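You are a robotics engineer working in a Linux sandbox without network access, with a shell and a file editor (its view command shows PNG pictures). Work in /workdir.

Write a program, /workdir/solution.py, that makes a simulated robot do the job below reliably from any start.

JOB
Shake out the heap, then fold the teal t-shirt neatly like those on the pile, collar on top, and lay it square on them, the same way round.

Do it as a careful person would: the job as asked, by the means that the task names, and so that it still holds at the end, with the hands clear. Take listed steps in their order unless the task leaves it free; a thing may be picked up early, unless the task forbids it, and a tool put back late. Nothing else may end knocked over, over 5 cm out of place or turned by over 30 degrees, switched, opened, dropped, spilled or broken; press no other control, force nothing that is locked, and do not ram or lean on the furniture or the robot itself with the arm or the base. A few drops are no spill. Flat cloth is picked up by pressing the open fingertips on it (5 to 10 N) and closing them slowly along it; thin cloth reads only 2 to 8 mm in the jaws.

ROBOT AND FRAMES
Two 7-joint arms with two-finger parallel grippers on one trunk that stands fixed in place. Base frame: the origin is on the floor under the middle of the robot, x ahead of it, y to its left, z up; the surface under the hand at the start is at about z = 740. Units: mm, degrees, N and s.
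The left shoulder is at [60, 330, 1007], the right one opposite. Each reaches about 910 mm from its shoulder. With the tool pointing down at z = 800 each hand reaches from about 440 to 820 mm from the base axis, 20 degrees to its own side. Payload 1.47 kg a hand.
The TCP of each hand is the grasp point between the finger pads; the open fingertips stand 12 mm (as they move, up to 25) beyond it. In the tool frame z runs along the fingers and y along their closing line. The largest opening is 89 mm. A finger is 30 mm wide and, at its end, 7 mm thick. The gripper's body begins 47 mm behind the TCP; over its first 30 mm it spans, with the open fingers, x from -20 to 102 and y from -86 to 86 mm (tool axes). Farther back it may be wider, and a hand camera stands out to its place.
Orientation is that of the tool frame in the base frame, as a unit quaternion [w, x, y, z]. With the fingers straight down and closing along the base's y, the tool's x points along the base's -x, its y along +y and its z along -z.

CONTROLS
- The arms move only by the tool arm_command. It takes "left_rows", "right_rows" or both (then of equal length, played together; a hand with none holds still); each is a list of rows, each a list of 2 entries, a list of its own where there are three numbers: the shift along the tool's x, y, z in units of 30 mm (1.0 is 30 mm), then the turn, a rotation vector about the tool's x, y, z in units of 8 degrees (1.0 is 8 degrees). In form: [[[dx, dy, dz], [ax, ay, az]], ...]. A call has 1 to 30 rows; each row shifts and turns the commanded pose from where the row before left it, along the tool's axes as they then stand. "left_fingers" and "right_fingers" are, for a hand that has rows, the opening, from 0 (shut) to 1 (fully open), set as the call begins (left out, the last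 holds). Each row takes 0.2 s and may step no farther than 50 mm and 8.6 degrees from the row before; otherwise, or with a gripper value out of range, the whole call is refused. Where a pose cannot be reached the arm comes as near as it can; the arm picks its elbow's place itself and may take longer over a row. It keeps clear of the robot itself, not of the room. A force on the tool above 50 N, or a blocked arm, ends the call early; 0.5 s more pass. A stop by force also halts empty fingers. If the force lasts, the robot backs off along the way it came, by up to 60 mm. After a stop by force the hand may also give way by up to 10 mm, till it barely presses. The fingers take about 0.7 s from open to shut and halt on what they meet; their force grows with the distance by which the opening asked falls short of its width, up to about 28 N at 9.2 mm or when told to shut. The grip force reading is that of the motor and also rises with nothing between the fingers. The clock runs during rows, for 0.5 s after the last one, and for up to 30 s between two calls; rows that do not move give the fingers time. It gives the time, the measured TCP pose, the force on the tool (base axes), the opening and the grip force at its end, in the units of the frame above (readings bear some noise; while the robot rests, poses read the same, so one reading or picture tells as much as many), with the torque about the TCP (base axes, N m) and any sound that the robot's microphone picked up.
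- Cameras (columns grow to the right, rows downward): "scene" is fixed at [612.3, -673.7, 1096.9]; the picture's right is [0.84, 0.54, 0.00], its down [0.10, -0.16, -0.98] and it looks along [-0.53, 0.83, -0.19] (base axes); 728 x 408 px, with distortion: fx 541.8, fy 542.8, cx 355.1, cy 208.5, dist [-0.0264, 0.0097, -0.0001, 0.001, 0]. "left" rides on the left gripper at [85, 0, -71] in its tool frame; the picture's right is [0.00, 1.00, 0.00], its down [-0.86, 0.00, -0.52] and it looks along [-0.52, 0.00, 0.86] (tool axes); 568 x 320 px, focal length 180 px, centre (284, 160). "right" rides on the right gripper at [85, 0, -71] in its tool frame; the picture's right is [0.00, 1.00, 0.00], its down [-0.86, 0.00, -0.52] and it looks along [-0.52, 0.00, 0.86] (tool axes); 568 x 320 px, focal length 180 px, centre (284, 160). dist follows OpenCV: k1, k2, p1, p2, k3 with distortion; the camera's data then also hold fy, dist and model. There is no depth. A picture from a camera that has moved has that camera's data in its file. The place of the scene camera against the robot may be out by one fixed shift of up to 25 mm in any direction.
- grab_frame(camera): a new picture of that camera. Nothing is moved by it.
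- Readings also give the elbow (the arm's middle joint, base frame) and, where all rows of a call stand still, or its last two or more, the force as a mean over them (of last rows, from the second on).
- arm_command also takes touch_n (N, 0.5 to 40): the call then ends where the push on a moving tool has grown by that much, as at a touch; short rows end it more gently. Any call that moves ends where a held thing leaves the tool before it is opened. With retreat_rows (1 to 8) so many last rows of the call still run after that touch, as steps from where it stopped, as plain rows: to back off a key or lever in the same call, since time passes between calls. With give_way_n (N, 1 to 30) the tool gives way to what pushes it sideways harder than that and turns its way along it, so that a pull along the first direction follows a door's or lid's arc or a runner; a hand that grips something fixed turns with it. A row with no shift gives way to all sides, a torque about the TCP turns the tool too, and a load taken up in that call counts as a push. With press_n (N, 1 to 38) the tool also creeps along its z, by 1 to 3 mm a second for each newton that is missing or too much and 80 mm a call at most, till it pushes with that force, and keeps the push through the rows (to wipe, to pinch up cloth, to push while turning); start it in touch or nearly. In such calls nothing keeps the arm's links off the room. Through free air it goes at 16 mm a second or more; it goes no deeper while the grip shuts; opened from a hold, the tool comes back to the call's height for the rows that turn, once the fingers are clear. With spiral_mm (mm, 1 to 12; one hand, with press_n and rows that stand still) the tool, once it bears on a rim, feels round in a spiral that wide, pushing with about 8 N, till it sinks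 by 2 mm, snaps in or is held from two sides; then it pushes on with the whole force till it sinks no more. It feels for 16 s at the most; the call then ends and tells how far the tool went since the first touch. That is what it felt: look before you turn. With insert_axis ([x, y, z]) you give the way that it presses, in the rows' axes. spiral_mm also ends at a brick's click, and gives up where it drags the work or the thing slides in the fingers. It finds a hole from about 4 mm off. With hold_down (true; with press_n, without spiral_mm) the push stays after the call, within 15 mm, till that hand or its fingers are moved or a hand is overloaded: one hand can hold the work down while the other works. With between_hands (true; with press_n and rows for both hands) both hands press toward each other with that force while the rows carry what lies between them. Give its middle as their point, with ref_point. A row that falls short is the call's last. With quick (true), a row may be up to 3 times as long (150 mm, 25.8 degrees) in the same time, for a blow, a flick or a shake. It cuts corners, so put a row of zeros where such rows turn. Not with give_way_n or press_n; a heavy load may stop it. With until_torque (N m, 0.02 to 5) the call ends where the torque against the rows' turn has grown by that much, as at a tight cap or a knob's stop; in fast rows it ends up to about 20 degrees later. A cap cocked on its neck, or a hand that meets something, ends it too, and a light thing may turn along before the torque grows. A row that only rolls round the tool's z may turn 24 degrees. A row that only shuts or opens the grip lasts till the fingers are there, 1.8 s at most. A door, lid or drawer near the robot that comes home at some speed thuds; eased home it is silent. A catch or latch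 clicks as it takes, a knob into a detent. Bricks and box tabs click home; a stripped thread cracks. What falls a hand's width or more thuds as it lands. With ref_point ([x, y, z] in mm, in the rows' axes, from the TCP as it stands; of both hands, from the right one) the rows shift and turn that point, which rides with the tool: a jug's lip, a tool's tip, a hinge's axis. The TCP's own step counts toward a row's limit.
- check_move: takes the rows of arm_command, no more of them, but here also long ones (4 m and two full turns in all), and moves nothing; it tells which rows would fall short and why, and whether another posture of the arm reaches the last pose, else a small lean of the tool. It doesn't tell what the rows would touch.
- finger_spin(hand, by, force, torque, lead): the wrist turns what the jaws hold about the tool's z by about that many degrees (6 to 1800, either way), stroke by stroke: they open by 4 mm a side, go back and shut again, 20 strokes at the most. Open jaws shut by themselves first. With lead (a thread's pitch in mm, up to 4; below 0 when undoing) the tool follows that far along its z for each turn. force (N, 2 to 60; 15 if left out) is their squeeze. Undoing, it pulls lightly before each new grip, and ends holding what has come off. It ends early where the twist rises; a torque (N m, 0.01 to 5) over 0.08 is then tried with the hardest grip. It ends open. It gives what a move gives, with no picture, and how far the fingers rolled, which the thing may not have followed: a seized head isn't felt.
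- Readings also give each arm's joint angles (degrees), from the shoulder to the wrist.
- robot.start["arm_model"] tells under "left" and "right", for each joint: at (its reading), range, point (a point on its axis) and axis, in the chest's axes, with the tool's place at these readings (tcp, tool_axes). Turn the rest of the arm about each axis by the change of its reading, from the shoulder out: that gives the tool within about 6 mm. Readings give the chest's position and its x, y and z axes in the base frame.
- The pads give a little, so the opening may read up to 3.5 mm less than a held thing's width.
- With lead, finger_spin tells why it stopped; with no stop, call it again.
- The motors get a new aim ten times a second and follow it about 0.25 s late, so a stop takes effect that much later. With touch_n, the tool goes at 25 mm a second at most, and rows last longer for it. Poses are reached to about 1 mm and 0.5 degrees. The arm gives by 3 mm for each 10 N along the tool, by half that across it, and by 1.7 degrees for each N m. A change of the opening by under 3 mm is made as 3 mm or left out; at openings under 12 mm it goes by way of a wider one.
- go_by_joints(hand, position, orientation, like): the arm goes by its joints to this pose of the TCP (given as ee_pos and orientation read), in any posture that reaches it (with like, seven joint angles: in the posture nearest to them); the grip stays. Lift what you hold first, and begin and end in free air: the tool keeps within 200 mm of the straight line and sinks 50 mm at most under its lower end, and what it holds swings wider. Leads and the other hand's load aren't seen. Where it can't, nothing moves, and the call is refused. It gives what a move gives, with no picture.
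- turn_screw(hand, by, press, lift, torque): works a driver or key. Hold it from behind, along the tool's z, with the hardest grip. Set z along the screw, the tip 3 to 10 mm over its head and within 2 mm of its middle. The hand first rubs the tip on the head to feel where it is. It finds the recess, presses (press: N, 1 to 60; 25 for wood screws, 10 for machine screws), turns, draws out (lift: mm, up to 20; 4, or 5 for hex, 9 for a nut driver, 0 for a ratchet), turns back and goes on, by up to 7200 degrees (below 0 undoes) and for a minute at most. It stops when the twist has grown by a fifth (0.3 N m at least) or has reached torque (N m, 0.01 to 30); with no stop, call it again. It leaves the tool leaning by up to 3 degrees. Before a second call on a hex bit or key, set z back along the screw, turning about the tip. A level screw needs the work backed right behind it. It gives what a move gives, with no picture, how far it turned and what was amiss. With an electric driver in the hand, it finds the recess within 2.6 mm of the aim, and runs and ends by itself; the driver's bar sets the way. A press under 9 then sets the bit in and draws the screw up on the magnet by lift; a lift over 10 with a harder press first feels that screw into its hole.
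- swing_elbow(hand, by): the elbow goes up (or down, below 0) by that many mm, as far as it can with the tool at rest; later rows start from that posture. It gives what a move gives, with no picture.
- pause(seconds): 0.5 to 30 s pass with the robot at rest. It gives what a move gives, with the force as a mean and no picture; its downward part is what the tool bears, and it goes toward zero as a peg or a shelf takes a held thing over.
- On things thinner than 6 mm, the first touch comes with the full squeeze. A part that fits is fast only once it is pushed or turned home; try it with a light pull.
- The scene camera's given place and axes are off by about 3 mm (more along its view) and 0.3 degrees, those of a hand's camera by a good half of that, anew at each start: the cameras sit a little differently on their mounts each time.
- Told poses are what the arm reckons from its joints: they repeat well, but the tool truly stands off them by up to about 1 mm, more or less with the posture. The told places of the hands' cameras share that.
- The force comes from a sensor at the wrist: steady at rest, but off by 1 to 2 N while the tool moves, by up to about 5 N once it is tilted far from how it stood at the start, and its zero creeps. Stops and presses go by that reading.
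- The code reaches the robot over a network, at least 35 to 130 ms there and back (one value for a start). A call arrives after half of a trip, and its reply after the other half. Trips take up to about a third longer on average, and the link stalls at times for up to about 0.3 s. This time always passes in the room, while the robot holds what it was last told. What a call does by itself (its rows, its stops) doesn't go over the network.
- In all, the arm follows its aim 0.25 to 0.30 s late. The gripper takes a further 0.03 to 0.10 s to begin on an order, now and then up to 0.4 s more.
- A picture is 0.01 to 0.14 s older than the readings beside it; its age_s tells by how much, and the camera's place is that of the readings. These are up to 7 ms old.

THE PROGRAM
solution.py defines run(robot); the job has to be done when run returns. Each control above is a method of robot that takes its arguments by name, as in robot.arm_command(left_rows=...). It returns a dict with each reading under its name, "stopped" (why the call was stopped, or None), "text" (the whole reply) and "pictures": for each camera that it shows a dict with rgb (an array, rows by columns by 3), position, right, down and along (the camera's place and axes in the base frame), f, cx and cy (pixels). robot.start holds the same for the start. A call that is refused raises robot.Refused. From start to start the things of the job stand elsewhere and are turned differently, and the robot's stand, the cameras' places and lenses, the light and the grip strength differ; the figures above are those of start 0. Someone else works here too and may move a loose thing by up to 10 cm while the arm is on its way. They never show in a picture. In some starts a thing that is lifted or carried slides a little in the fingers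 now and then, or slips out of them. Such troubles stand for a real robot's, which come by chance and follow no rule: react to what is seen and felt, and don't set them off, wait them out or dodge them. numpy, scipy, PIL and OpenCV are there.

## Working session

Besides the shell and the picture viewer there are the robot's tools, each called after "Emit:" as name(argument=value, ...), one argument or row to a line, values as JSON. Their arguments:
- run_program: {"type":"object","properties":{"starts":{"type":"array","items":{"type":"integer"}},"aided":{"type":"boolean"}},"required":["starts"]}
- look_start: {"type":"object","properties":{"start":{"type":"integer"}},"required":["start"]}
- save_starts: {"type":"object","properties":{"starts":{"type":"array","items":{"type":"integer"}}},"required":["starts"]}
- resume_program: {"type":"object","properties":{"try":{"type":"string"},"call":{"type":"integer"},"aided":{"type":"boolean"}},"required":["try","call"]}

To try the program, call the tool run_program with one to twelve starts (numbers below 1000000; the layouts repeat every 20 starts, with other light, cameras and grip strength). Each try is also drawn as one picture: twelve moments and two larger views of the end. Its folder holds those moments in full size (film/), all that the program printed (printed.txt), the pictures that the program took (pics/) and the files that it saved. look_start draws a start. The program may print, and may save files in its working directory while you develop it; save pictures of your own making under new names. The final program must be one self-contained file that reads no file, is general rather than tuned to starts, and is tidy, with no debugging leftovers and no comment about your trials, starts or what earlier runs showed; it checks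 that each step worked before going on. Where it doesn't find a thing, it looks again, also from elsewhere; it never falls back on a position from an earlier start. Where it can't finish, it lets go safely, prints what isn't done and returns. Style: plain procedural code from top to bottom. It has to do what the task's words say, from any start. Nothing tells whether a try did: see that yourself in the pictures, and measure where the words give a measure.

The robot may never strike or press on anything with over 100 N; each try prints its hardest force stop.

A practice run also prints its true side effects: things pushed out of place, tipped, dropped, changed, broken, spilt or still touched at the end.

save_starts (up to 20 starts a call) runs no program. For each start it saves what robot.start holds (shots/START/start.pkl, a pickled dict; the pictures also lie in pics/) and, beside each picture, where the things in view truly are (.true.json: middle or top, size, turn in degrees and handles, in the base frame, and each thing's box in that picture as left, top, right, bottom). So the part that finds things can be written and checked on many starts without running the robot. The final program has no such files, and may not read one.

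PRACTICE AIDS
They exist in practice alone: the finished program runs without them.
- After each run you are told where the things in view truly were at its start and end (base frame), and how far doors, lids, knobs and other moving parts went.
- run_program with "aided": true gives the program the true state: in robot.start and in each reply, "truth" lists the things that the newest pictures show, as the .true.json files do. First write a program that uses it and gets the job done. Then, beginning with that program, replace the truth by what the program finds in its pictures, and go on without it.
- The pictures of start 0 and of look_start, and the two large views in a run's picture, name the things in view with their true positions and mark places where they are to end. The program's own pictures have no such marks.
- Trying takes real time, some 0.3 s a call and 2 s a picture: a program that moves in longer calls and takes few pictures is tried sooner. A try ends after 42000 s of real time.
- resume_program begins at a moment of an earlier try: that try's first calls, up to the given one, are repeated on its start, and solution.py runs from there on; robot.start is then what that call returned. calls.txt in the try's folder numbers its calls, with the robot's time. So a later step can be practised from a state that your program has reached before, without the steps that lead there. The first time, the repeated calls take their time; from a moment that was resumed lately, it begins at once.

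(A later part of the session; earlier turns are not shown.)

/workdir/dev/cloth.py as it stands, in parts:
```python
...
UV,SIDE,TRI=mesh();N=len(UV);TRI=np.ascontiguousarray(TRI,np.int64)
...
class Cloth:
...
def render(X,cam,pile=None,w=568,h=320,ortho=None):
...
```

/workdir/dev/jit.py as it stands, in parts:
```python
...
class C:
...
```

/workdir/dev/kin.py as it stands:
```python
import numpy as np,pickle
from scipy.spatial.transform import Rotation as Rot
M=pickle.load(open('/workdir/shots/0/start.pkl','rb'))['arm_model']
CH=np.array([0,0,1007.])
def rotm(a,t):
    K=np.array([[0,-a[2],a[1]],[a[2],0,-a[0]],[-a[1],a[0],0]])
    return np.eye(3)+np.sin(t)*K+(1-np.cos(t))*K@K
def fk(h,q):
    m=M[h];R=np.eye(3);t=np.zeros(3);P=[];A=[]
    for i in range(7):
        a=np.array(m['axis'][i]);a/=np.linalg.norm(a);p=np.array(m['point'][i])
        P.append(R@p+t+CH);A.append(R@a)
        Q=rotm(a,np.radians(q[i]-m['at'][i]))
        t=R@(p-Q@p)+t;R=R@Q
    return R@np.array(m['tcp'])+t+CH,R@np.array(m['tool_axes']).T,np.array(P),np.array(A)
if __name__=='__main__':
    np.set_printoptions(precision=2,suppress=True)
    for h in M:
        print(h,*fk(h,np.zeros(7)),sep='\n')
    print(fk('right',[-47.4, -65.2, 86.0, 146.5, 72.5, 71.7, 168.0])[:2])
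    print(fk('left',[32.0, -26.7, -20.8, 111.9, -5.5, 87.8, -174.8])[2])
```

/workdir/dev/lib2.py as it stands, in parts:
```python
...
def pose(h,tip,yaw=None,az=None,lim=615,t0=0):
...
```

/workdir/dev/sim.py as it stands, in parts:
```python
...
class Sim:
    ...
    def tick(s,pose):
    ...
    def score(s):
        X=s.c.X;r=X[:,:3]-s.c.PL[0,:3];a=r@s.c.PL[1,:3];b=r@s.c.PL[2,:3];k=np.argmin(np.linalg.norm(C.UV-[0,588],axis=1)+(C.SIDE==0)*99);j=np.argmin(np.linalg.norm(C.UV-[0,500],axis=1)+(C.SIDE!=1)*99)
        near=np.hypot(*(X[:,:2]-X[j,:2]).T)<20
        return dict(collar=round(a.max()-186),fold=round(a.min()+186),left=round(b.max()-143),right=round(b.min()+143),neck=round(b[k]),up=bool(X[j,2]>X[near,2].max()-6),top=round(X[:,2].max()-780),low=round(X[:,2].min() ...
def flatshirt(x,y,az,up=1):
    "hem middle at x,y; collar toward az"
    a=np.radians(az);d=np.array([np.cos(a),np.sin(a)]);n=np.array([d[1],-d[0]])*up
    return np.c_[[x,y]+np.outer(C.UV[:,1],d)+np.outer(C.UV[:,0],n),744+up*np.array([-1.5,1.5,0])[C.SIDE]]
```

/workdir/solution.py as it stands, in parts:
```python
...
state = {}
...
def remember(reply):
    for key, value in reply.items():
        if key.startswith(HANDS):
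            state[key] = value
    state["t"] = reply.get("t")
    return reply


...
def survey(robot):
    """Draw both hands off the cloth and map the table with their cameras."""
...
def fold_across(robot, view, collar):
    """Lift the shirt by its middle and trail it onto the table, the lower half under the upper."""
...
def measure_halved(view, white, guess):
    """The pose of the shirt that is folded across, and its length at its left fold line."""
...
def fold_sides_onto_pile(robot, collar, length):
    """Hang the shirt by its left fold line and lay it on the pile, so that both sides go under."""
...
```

View /workdir/v/a.png

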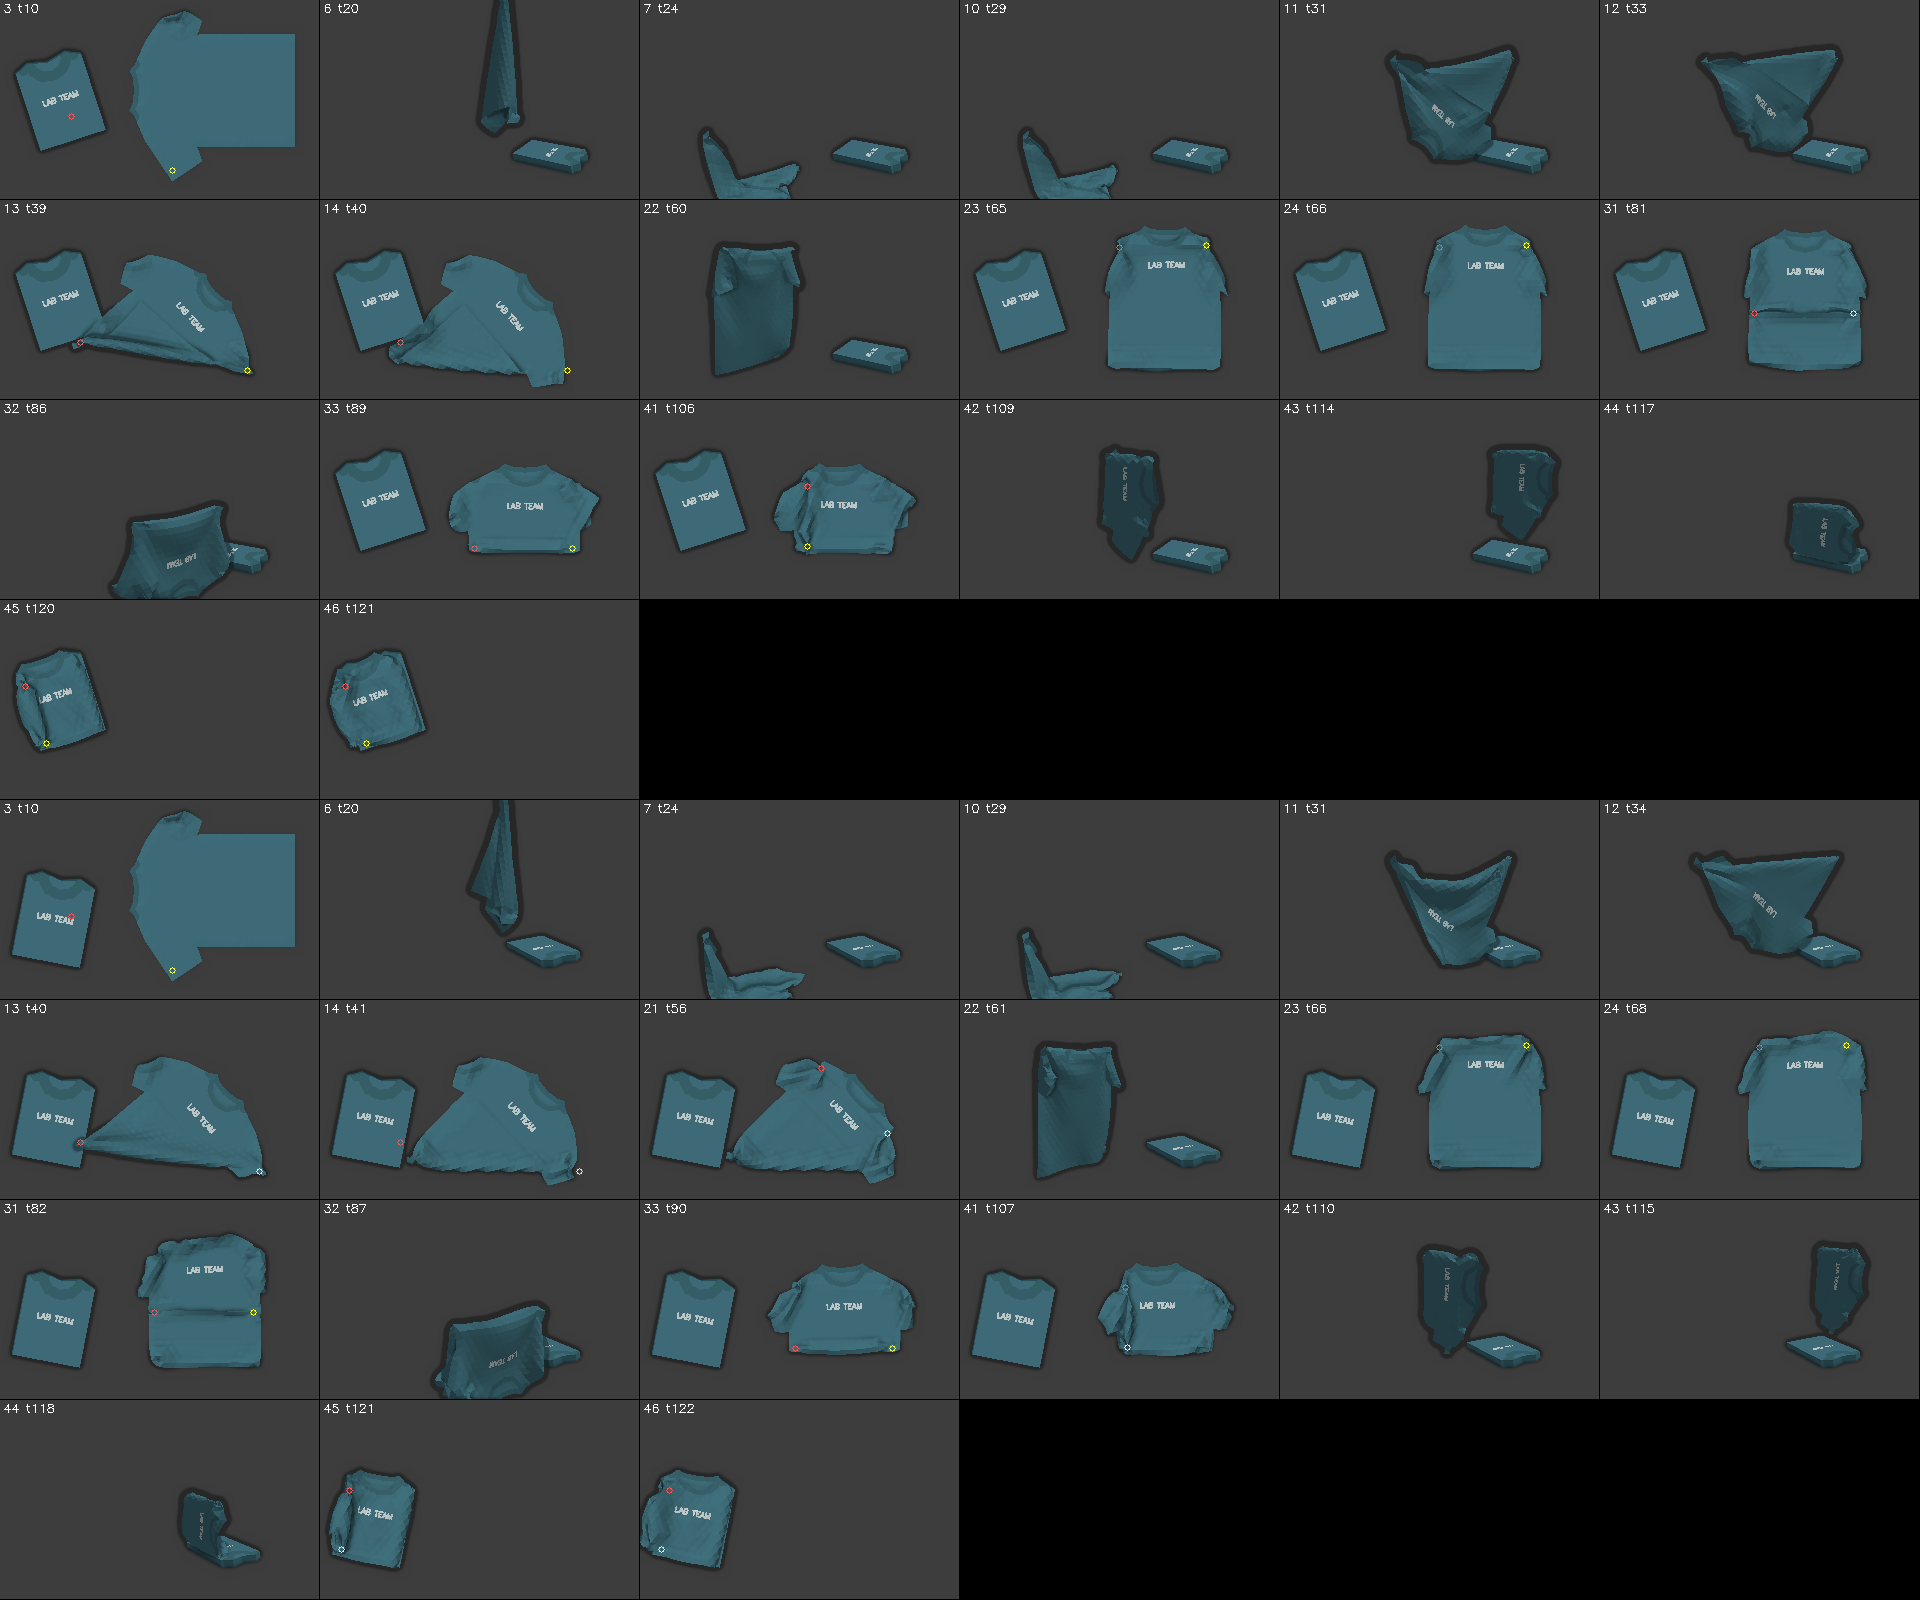

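```bash
cd /workdir/dev; sed -n 174,196p cloth.py | cut -c1-260; cat > tZ.py <<'E'
from sim import *
import os;os.chdir('/tmp')
import solution as S
S.note=lambda *a:None
def halved(k,B):
    f=f'/tmp/halved{B}.pkl'
    r=Sim(k,flat=flatshirt(150,-335,0),verbose=False,B=B);S.state.clear();S.remember(r.start)
    if os.path.exists(f):r.c.X=np.load(f+'.npy');v,w=S.survey(r)
    else:
        v,w=S.survey(r);v,w,g=S.fold_across(r,v,np.array([815,-335,0.]));np.save(f+'.npy',r.c.X);open(f,'w')
    return r,S.measure_halved(v,w,None)
def section(r,X,pose):
    im=np.full((130,250,3),255,np.uint8);P=r.c.PL;q=X[:,:3]-P[0,:3];a=q@P[1,:3];b=q@P[2,:3];z=X[:,2]-780
    px=lambda b,z:(int(125-b/2),int(108-z/2));cv2.rectangle(im,px(143,0),px(-143,-40),(200,200,200),-1)
    for a0,col in((-120,(255,0,0)),(40,(0,0,255))):
        for t in C.TRI[:,:3]:
            s=a[t]-a0;p=[]
            for i in range(3):
                j=(i+1)%3
                if s[i]*s[j]<0:w=s[i]/(s[i]-s[j]);p.append(px(b[t[i]]*(1-w)+b[t[j]]*w,z[t[i]]*(1-w)+z[t[j]]*w))
            if len(p)==2:cv2.line(im,*p,col,1)
    return im
PATHS=eval(sys.argv[2]);B=float(sys.argv[1]);rows=[]
for path in PATHS:
    r,m=halved(4,B);S.Z_PATH=path;fr=[];tick=r.tick
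    def tk(pose):
        tick(pose);p=pose['left'][0]
        if round(r.t*50)%10==0 and p[1]>0 and p[2]<1030 and r.att['left']:fr.append(r.c.X.copy())
    r.tick=tk;S.fold_sides_onto_pile(r,*m);print(path,r.score())
    n=len(fr);ims=[section(r,fr[int(i*(n-1))],None) for i in(.2,.35,.5,.62,1)]+[section(r,r.c.X,None)]
    ims.append(C.render(r.c.X,None,r.c.PL,130,130,(r.c.PL[0,0]+230,r.c.PL[0,1]+230,3.5))[0]);rows.append(np.hstack(ims))
cv2.imwrite(f'/workdir/v/z{sys.argv[3]}.png',np.vstack(rows)[:,:,::-1])
E
python - <<'E'
import inspect,cloth;print(inspect.signature(cloth.Cloth.__init__))
E
```

```text
                    ZB[k]=z;ID[k]=t;BC[k]=vec((1.0-u-v)*Z_(a),u*Z_(b),v*Z_(c))/z
z4=lambda n:np.zeros((n,4))
W=dict(K=np.zeros(400000,np.int64),CNT=np.zeros(2,np.int64),k=0,H=np.zeros(8192,np.int64),NX=np.zeros(4000,np.int64),LO=z4(4000),HI=z4(4000),CI=np.zeros(240000,np.int64),CW=np.zeros(240000),CN=z4(60000),A=z4(N),P=z4(N))
class Cloth:
    def __init__(s,B=1e-5,mu=.5,mug=.7):
        s.X=z4(N);s.X[:,0]=500+UV[:,0];s.X[:,1]=-UV[:,1];s.X[:,2]=745+np.array([-2,2,0])[SIDE];s.V=z4(N)
        s.B,s.mu,s.mug=B,mu,mug;s.PL=z4(3);s.PL[0,:3]=(5000,0,0);s.PL[1,0]=s.PL[2,1]=1;s.AI=np.zeros((0,3),np.int64);s.AW=np.zeros((0,3));s.AP=z4(0);s.nc=0
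    def step(s,target,T=.004):
        "target: attachment places at the end of the step; returns the forces on the attachments (N)"
        na=len(s.AI);AV=z4(na);AF=z4(na);AV[:,:3]=(target-s.AP[:,:3])/T;dt=T/5
        forces(s.X,s.V,W['A'],N,BI,BK,len(BI),s.B*1e6/MASS,TRI,len(TRI),4e-5,.8)
        if W['k']%6==0 or W.get('who') is not s:broad(s.X,s.V,N,TRI,len(TRI),E,len(E),W['H'],W['NX'],W['LO'],W['HI'],W['K'],W['CNT'],2.4,T*7);W['who']=s
        W['k']+=1;s.nc=detect(s.X,s.V,W['K'],W['CNT'],W['CI'],W['CW'],W['CN'],2.4,T*1.3)
        sub(s.X,W['P'],s.V,W['A'],N,E,EL,len(E),W['CI'],W['CW'],W['CN'],s.nc,s.AI,s.AW,s.AP,AV,AF,na,s.PL,dt,5,.5,.01,2.4,s.mu,s.mug)
        return -AF[:,:3]/5/dt**2*MASS/1000
    def under(s,p,up=25):
        "layers crossed by the vertical through p"
        a,b,c=(s.X[TRI[:,i],:3] for i in range(3));e1=b-a;e2=c-a;r=p-a;det=e1[:,0]*e2[:,1]-e1[:,1]*e2[:,0]+1e-9
        u=(r[:,0]*e2[:,1]-r[:,1]*e2[:,0])/det;v=(r[:,1]*e1[:,0]-r[:,0]*e1[:,1])/det;w=np.c_[1-u-v,u,v];z=a[:,2]+u*e1[:,2]+v*e2[:,2]
        k=np.nonzero((w.min(1)>=0)&(z>p[2]-8)&(z<p[2]+up))[0];return TRI[k,:3],w[k]
def texture(front):
    t=np.ones((700,820,3),np.float32)*np.float32([62,108,120]);o=np.array(outline(front)[5+1:]);o=np.vstack([o,o[-2::-1]*[-1,1]])+[410,0]
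    cv2.polylines(t,[o.astype(np.int32)],False,(54,94,104),40)
(s, B=1e-05, mu=0.5, mug=0.7)
```

```bash
cd /workdir; ls; ls dev; cat dev/p1.py
```

```text
dev
pics
runs
shots
solution.py
start0
v
b.sh
cloth.py
col.py
exp005.py
exp006.py
exp007.py
fake.py
geo.py
hook.py
jit.py
kin.py
lg.py
lib0.py
lib1.py
lib2.py
mont.py
mont5.py
p1.py
p2.py
p2_007.py
pn.py
sim.py
t1.py
t2.py
tB.py
tC.py
tD.py
tE.py
tP.py
tP2.py
tP3.py
tP4.py
tP5.py
tS.py
tZ.py
vary.py
import cv2
import numpy as np
from scipy.spatial.transform import Rotation

HANDS = ("left", "right")
SHOULDER = {"left": np.array([60.0, 330.0, 1007.0]), "right": np.array([60.0, -330.0, 1007.0])}
UP = np.array([0.0, 0.0, 1.0])
TABLE = 740.0
TIP = 24.6                  # the fingertips stand this far beyond the TCP
WRIST_BACK, WRIST_IN = 271.6, 76.0   # the wrist's place from the fingertips
CELL = 3.0                  # the top view has cells of this size, from this corner on
MAP_X, MAP_Y = 111.0, -870.0
MAP_SHAPE = (260, 460)

PILE_HEIGHT = 40.0

state = {}


class Setback(Exception):
    """A step did not work."""


def require(condition, trouble):
    if not condition:
        raise Setback(trouble)


# ---------------------------------------------------------------- geometry

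def heading(angle):
    return np.array([np.cos(np.radians(angle)), np.sin(np.radians(angle)), 0.0])


def bearing(v):
    return float(np.degrees(np.arctan2(v[1], v[0])))


def wrap(angle):
    return (angle + 180.0) % 360.0 - 180.0


def spot(x, y, height=0.0):
    return np.array([x, y, TABLE + height])


def tool_axes(yaw, lean):
    """Fingers down with the camera toward yaw, then tipped toward lean by its length in degrees."""
    tipped = Rotation.from_rotvec(np.radians([lean[1], -lean[0], 0.0]))
    return (tipped * Rotation.from_euler("z", yaw, degrees=True)).as_matrix() * [1, -1, -1]


def least_tilt(hand, tip, stretch=615.0):
    """The smallest outward tilt with which the arm reaches this place; inward close to the shoulder."""
    offset = tip - SHOULDER[hand]
    radius = np.hypot(offset[0], offset[1])
    tilts = np.arange(-np.clip((275.0 - radius) * 0.3, 0.0, 30.0), 125.0, 0.5)
    sin, cos = np.sin(np.radians(tilts)), np.cos(np.radians(tilts))
    wrist = np.hypot(radius - WRIST_BACK * sin - WRIST_IN * cos, offset[2] + WRIST_BACK * cos - WRIST_IN * sin)
    return float(tilts[np.argmax(wrist <= max(stretch, wrist.min() + 6.0))])


def aim(hand, tip, yaw=None, tilt=None):
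    """A target for the fingertips, as (place, yaw, lean)."""
    outward = bearing(tip - SHOULDER[hand])
    needed = least_tilt(hand, tip)
    tilt = needed if tilt is None else max(tilt, needed)
    return tip, outward if yaw is None else yaw, heading(outward) * tilt


# ------------------------------------------------------------------ motion

def remember(reply):
    for key, value in reply.items():
        if key.startswith(HANDS):
            state[key] = value
    state["t"] = reply.get("t")
    return reply


def measured(hand):
    w, x, y, z = state[hand + "_orientation"]
    return np.array(state[hand + "_ee_pos"], float), Rotation.from_quat([x, y, z, w]).as_matrix()


def stance(hand):
    """Where the hand is, as (place of the fingertips, yaw, lean)."""
    tcp, axes = measured(hand)
    lean = heading(bearing(axes[:, 2])) * np.degrees(np.arccos(np.clip(-axes[2, 2], -1.0, 1.0)))
    level = tool_axes(0.0, lean).T @ axes
    return tcp + TIP * axes[:, 2], -bearing(level[:, 0]), lean


def leg_poses(hand, start, end, count):
    """TCP poses from start to end; the wrist never rolls through the back of its range."""
    out = [bearing(target[0] - SHOULDER[hand]) for target in (start, end)]
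    roll = wrap(end[1] - out[1]) + out[1] - wrap(start[1] - out[0]) - out[0]
    poses = []
    for t in np.arange(1, count + 1) / count:
        tip = start[0] + (end[0] - start[0]) * t
        lean = start[2] + (end[2] - start[2]) * t
        outward = heading(bearing(tip - SHOULDER[hand]))
        needed = least_tilt(hand, tip, 636.0)
        if t < 1 and needed > 0:
            lean = lean + outward * max(0.0, needed - lean @ outward)
        axes = tool_axes(start[1] + roll * t, lean)
        poses.append((tip - TIP * axes[:, 2], axes))
    return poses


def rows_through(start, poses):
    rows = []
    for (place, axes), (next_place, next_axes) in zip([start] + poses, poses):
        shift = axes.T @ (next_place - place) / 30.0
        turn = np.degrees(Rotation.from_matrix(axes.T @ next_axes).as_rotvec()) / 8.0
        rows.append([shift.tolist(), turn.tolist()])
    return rows


def move(robot, legs, fingers=None, touch=None):
    """Play legs of (targets by hand, mm a row); a leg without targets rests that many rows."""
    hands = [h for h in HANDS if h in (fingers or {}) or any(h in targets for targets, _ in legs)]
    quick = any(pace > 48 for _, pace in legs)
    here = {h: stance(h) for h in hands}
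    pose = {h: measured(h) for h in hands}
    rows = {h: [] for h in hands}
    for targets, pace in legs:
        ends = {h: targets.get(h, here[h]) for h in hands}
        count = 1 if targets else pace
        while True:
            poses = {h: leg_poses(h, here[h], ends[h], count) for h in hands}
            part = {h: rows_through(pose[h], poses[h]) for h in hands}
            shift, turn = np.linalg.norm([part[h] for h in hands], axis=3).max(axis=(0, 1))
            excess = max(shift * 30.0 / pace, turn * 8.0 / (np.clip(pace / 5.0, 12.0, 24.0) if quick else 8.4))
            if excess <= 1.0:
                break
            count = max(count + 1, int(count * min(excess, 4.0)))
        for h in hands:
            rows[h] += part[h]
            here[h], pose[h] = ends[h], poses[h][-1]
    for first in range(0, len(rows[hands[0]]), 30):
        call = {h + "_rows": rows[h][first:first + 30] for h in hands}
        call.update({h + "_fingers": opening for h, opening in (fingers or {}).items()})
        if quick:
            call["quick"] = True
        if touch:
            call["touch_n"] = touch
        reply = remember(robot.arm_command(**call))
        if reply["stopped"]:
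            require(touch, reply["stopped"])
            return


def carry(robot, hands, legs, touch=None):
    move(robot, legs, touch=touch)
    require(holding(hands), "the cloth left the fingers")


def shifted(hands, shift):
    """Targets that keep the hands as they stand, moved by shift."""
    targets = {}
    for hand in hands:
        tip, yaw, lean = stance(hand)
        targets[hand] = (tip + shift, yaw, lean)
    return targets


def pair(middle, toward_left, span, yaws):
    """Targets for both hands, span apart about middle, the left one toward that bearing."""
    half = heading(toward_left) * span / 2.0
    return {"left": aim("left", middle + half, yaws[0]), "right": aim("right", middle - half, yaws[1])}


def holding(hands):
    return all(0.8 < state[hand + "_opening"] < 22.0 for hand in hands)


def pinch_target(hand, place, yaw):
    """Both fingertips on the surface; far out, the hand tips about its closing line only."""
    tilt = least_tilt(hand, place, 630.0)
    if tilt == 0.0:
        return place, yaw, np.zeros(3)
    outward = bearing(place - SHOULDER[hand])
    skew = (yaw - outward + 90.0) % 180.0 - 90.0
    kept = np.clip(skew, -35.0, 35.0)
    tilt /= np.cos(np.radians(kept))
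    return place + UP * 15.0 * np.sin(np.radians(abs(tilt))), yaw + kept - skew, heading(outward + kept) * tilt


def pinch(robot, grips, opening=0.45, feel=False):
    """Press the open fingertips on the cloth at {hand: (place, yaw)} and shut them; wider after a miss."""
    ends = {hand: pinch_target(hand, place, yaw) for hand, (place, yaw) in grips.items()}
    for width, rises in ((opening, (130.0, 22.0)), (0.75, (50.0, 22.0))):
        above, near = ({h: (tip + UP * (rise + 25.0 * feel), yaw, lean) for h, (tip, yaw, lean) in ends.items()}
                       for rise in rises)
        move(robot, [(above, 110), (near, 60)], {hand: width for hand in ends})
        move(robot, [(ends, 12)], touch=6.0 if feel else None)
        move(robot, [({}, 1)], {hand: 0.0 for hand in ends})
        ends = {hand: end for hand, end in ends.items() if not holding([hand])}
        if not ends:
            return
    raise Setback("the fingers caught no cloth")


def release(robot, hands):
    move(robot, [({}, 1)], {hand: 0.3 for hand in hands})


def tauten(robot, most):
    """Part the hands slowly until the cloth between them pulls, and give the span to work with."""
    left, right = stance("left"), stance("right")
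    span = np.linalg.norm(left[0] - right[0])
    half = (left[0] - right[0]) / span * (most - span) / 2.0
    apart = {"left": (left[0] + half,) + left[1:], "right": (right[0] - half,) + right[1:]}
    carry(robot, HANDS, [(apart, 10)], touch=3.0)
    return np.linalg.norm(stance("left")[0] - stance("right")[0]) - 18.0


# -------------------------------------------------------------- perception

def hidden_by_gripper(shape, opening):
    mask = np.zeros(shape, np.uint8)
    wedge = np.array([(0.77 * opening - 8, 168), (0.77 * opening + 22, 168), (opening + 55, 222),
                      (opening + 135, 272), (230, 320), (0, 320), (0, 272), (opening - 12, 272),
                      (0.9 * opening - 12, 235)])
    for side in (1, -1):
        cv2.fillPoly(mask, [(wedge * [side, 1] + [shape[1] / 2, 0]).astype(np.int32)], 1)
    return mask


def map_points():
    return np.stack(np.meshgrid(MAP_X + CELL * np.arange(MAP_SHAPE[0]), MAP_Y + CELL * np.arange(MAP_SHAPE[1]),
                                indexing="ij"), axis=-1)


def flatten(picture, opening, height):
    """A picture laid on the level plane at that height: its colours, and where it shows that plane."""
    rays = np.dstack([map_points(), np.full(MAP_SHAPE, TABLE + height)]) - picture["position"]
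    depth = np.maximum(rays @ picture["along"], 1.0)
    u = (picture["cx"] + picture["f"] * (rays @ picture["right"]) / depth).astype(np.float32)
    v = (picture["cy"] + picture["f"] * (rays @ picture["down"]) / depth).astype(np.float32)
    rgb = cv2.GaussianBlur(np.asarray(picture["rgb"], np.float32), (0, 0), 0.7)
    clear = 1 - hidden_by_gripper(rgb.shape[:2], opening)
    clear[[0, -1]] = clear[:, [0, -1]] = 0
    return cv2.remap(rgb, u, v, cv2.INTER_LINEAR), cv2.remap(clear, u, v, cv2.INTER_NEAREST) > 0


def top_view(shots, height=5.0):
    """Maps of the teal cloth (1 cloth, -1 bare, 0 unseen) and of the white print on it."""
    cloth, bare, white = (np.zeros(MAP_SHAPE, bool) for _ in range(3))
    for picture, opening in shots:
        rgb, seen = flatten(picture, opening, height)
        red, green, blue = np.log(rgb + 4.0).transpose(2, 0, 1)
        teal = ((2 * green - red - blue > 0.2) & (green - red > 0.23)).astype(np.uint8)
        teal = cv2.morphologyEx(teal, cv2.MORPH_OPEN, np.ones((3, 3), np.uint8))
        outlines, _ = cv2.findContours(teal, cv2.RETR_EXTERNAL, cv2.CHAIN_APPROX_SIMPLE)
        solid = cv2.drawContours(np.zeros_like(teal), [c for c in outlines if cv2.contourArea(c) > 60], -1, 1, -1) > 0
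        if solid.any():
            inner = cv2.erode(solid.astype(np.uint8), np.ones((5, 5), np.uint8)) > 0
            white |= inner & seen & (red > np.median(red[solid]) + 0.55) & (green - red < 0.3)
        cloth |= solid
        bare |= seen & ~solid
    return np.where(bare, -1.0, cloth).astype(np.float32), white


def shoot(robot, hands):
    return [(robot.grab_frame(camera=hand)["pictures"][hand], state[hand + "_opening"]) for hand in hands]


def at_pose(pose, along, left, height=0.0):
    """The point so far along and to the left of a pose (x, y, bearing)."""
    return spot(pose[0], pose[1], height) + heading(pose[2]) * along + heading(pose[2] + 90.0) * left


def outline(*chains):
    """Points every 12 mm along chains of (along, left) that run anticlockwise, with outward normals."""
    points, normals = [], []
    for chain in chains:
        for a, b in zip(np.array(chain[:-1], float), np.array(chain[1:], float)):
            length = np.linalg.norm(b - a)
            count = max(1, round(length / 12.0))
            points += [a + (b - a) * (i + 0.5) / count for i in range(count)]
            normals += [np.array([b[1] - a[1], a[0] - b[0]]) / length] * count
    return np.array(points), np.array(normals)


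def fit_outline(view, shape, guess, reach, swing):
    """The pose near guess at which the shape lies on the cloth's edge, and how much of it does."""
    points, normals = shape
    best, match = np.array(guess, float), 0.0
    for blur, shifts, turns in ((12.0, np.arange(-reach, reach + 1, 10.0), np.arange(-swing, swing + 1, 3.0)),
                                (5.0, np.arange(-12.0, 13.0, 2.0), np.arange(-3.0, 3.1, 0.75))):
        soft = cv2.GaussianBlur(view, (0, 0), blur / CELL)
        offsets = np.stack(np.meshgrid(shifts, shifts), axis=-1).reshape(-1, 1, 2) + best[:2]
        found = []
        for turn in best[2] + turns:
            axes = np.array([heading(turn)[:2], heading(turn + 90.0)[:2]])
            sides = []
            for side in (-1.5, 1.5):
                cells = (((points + side * blur * normals) @ axes + offsets - [MAP_X, MAP_Y]) / CELL).astype(np.float32)
                sides.append(cv2.remap(soft, cells[..., 1], cells[..., 0], cv2.INTER_LINEAR))
            scores = (sides[0] - sides[1]).mean(axis=1) / 1.73
            found.append((scores.max(), *offsets[scores.argmax(), 0], turn))
        match, best = max(found)[0], np.array(max(found)[1:])
    return best, float(match)


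def blobs(mask):
    """The points of each connected patch, largest first."""
    count, labels = cv2.connectedComponents(mask.astype(np.uint8))
    points = map_points()
    return sorted((points[labels == i] for i in range(1, count)), key=len, reverse=True)


def in_frame(points, pose):
    return (points - pose[:2]) @ np.array([heading(pose[2])[:2], heading(pose[2] + 90.0)[:2]]).T
```

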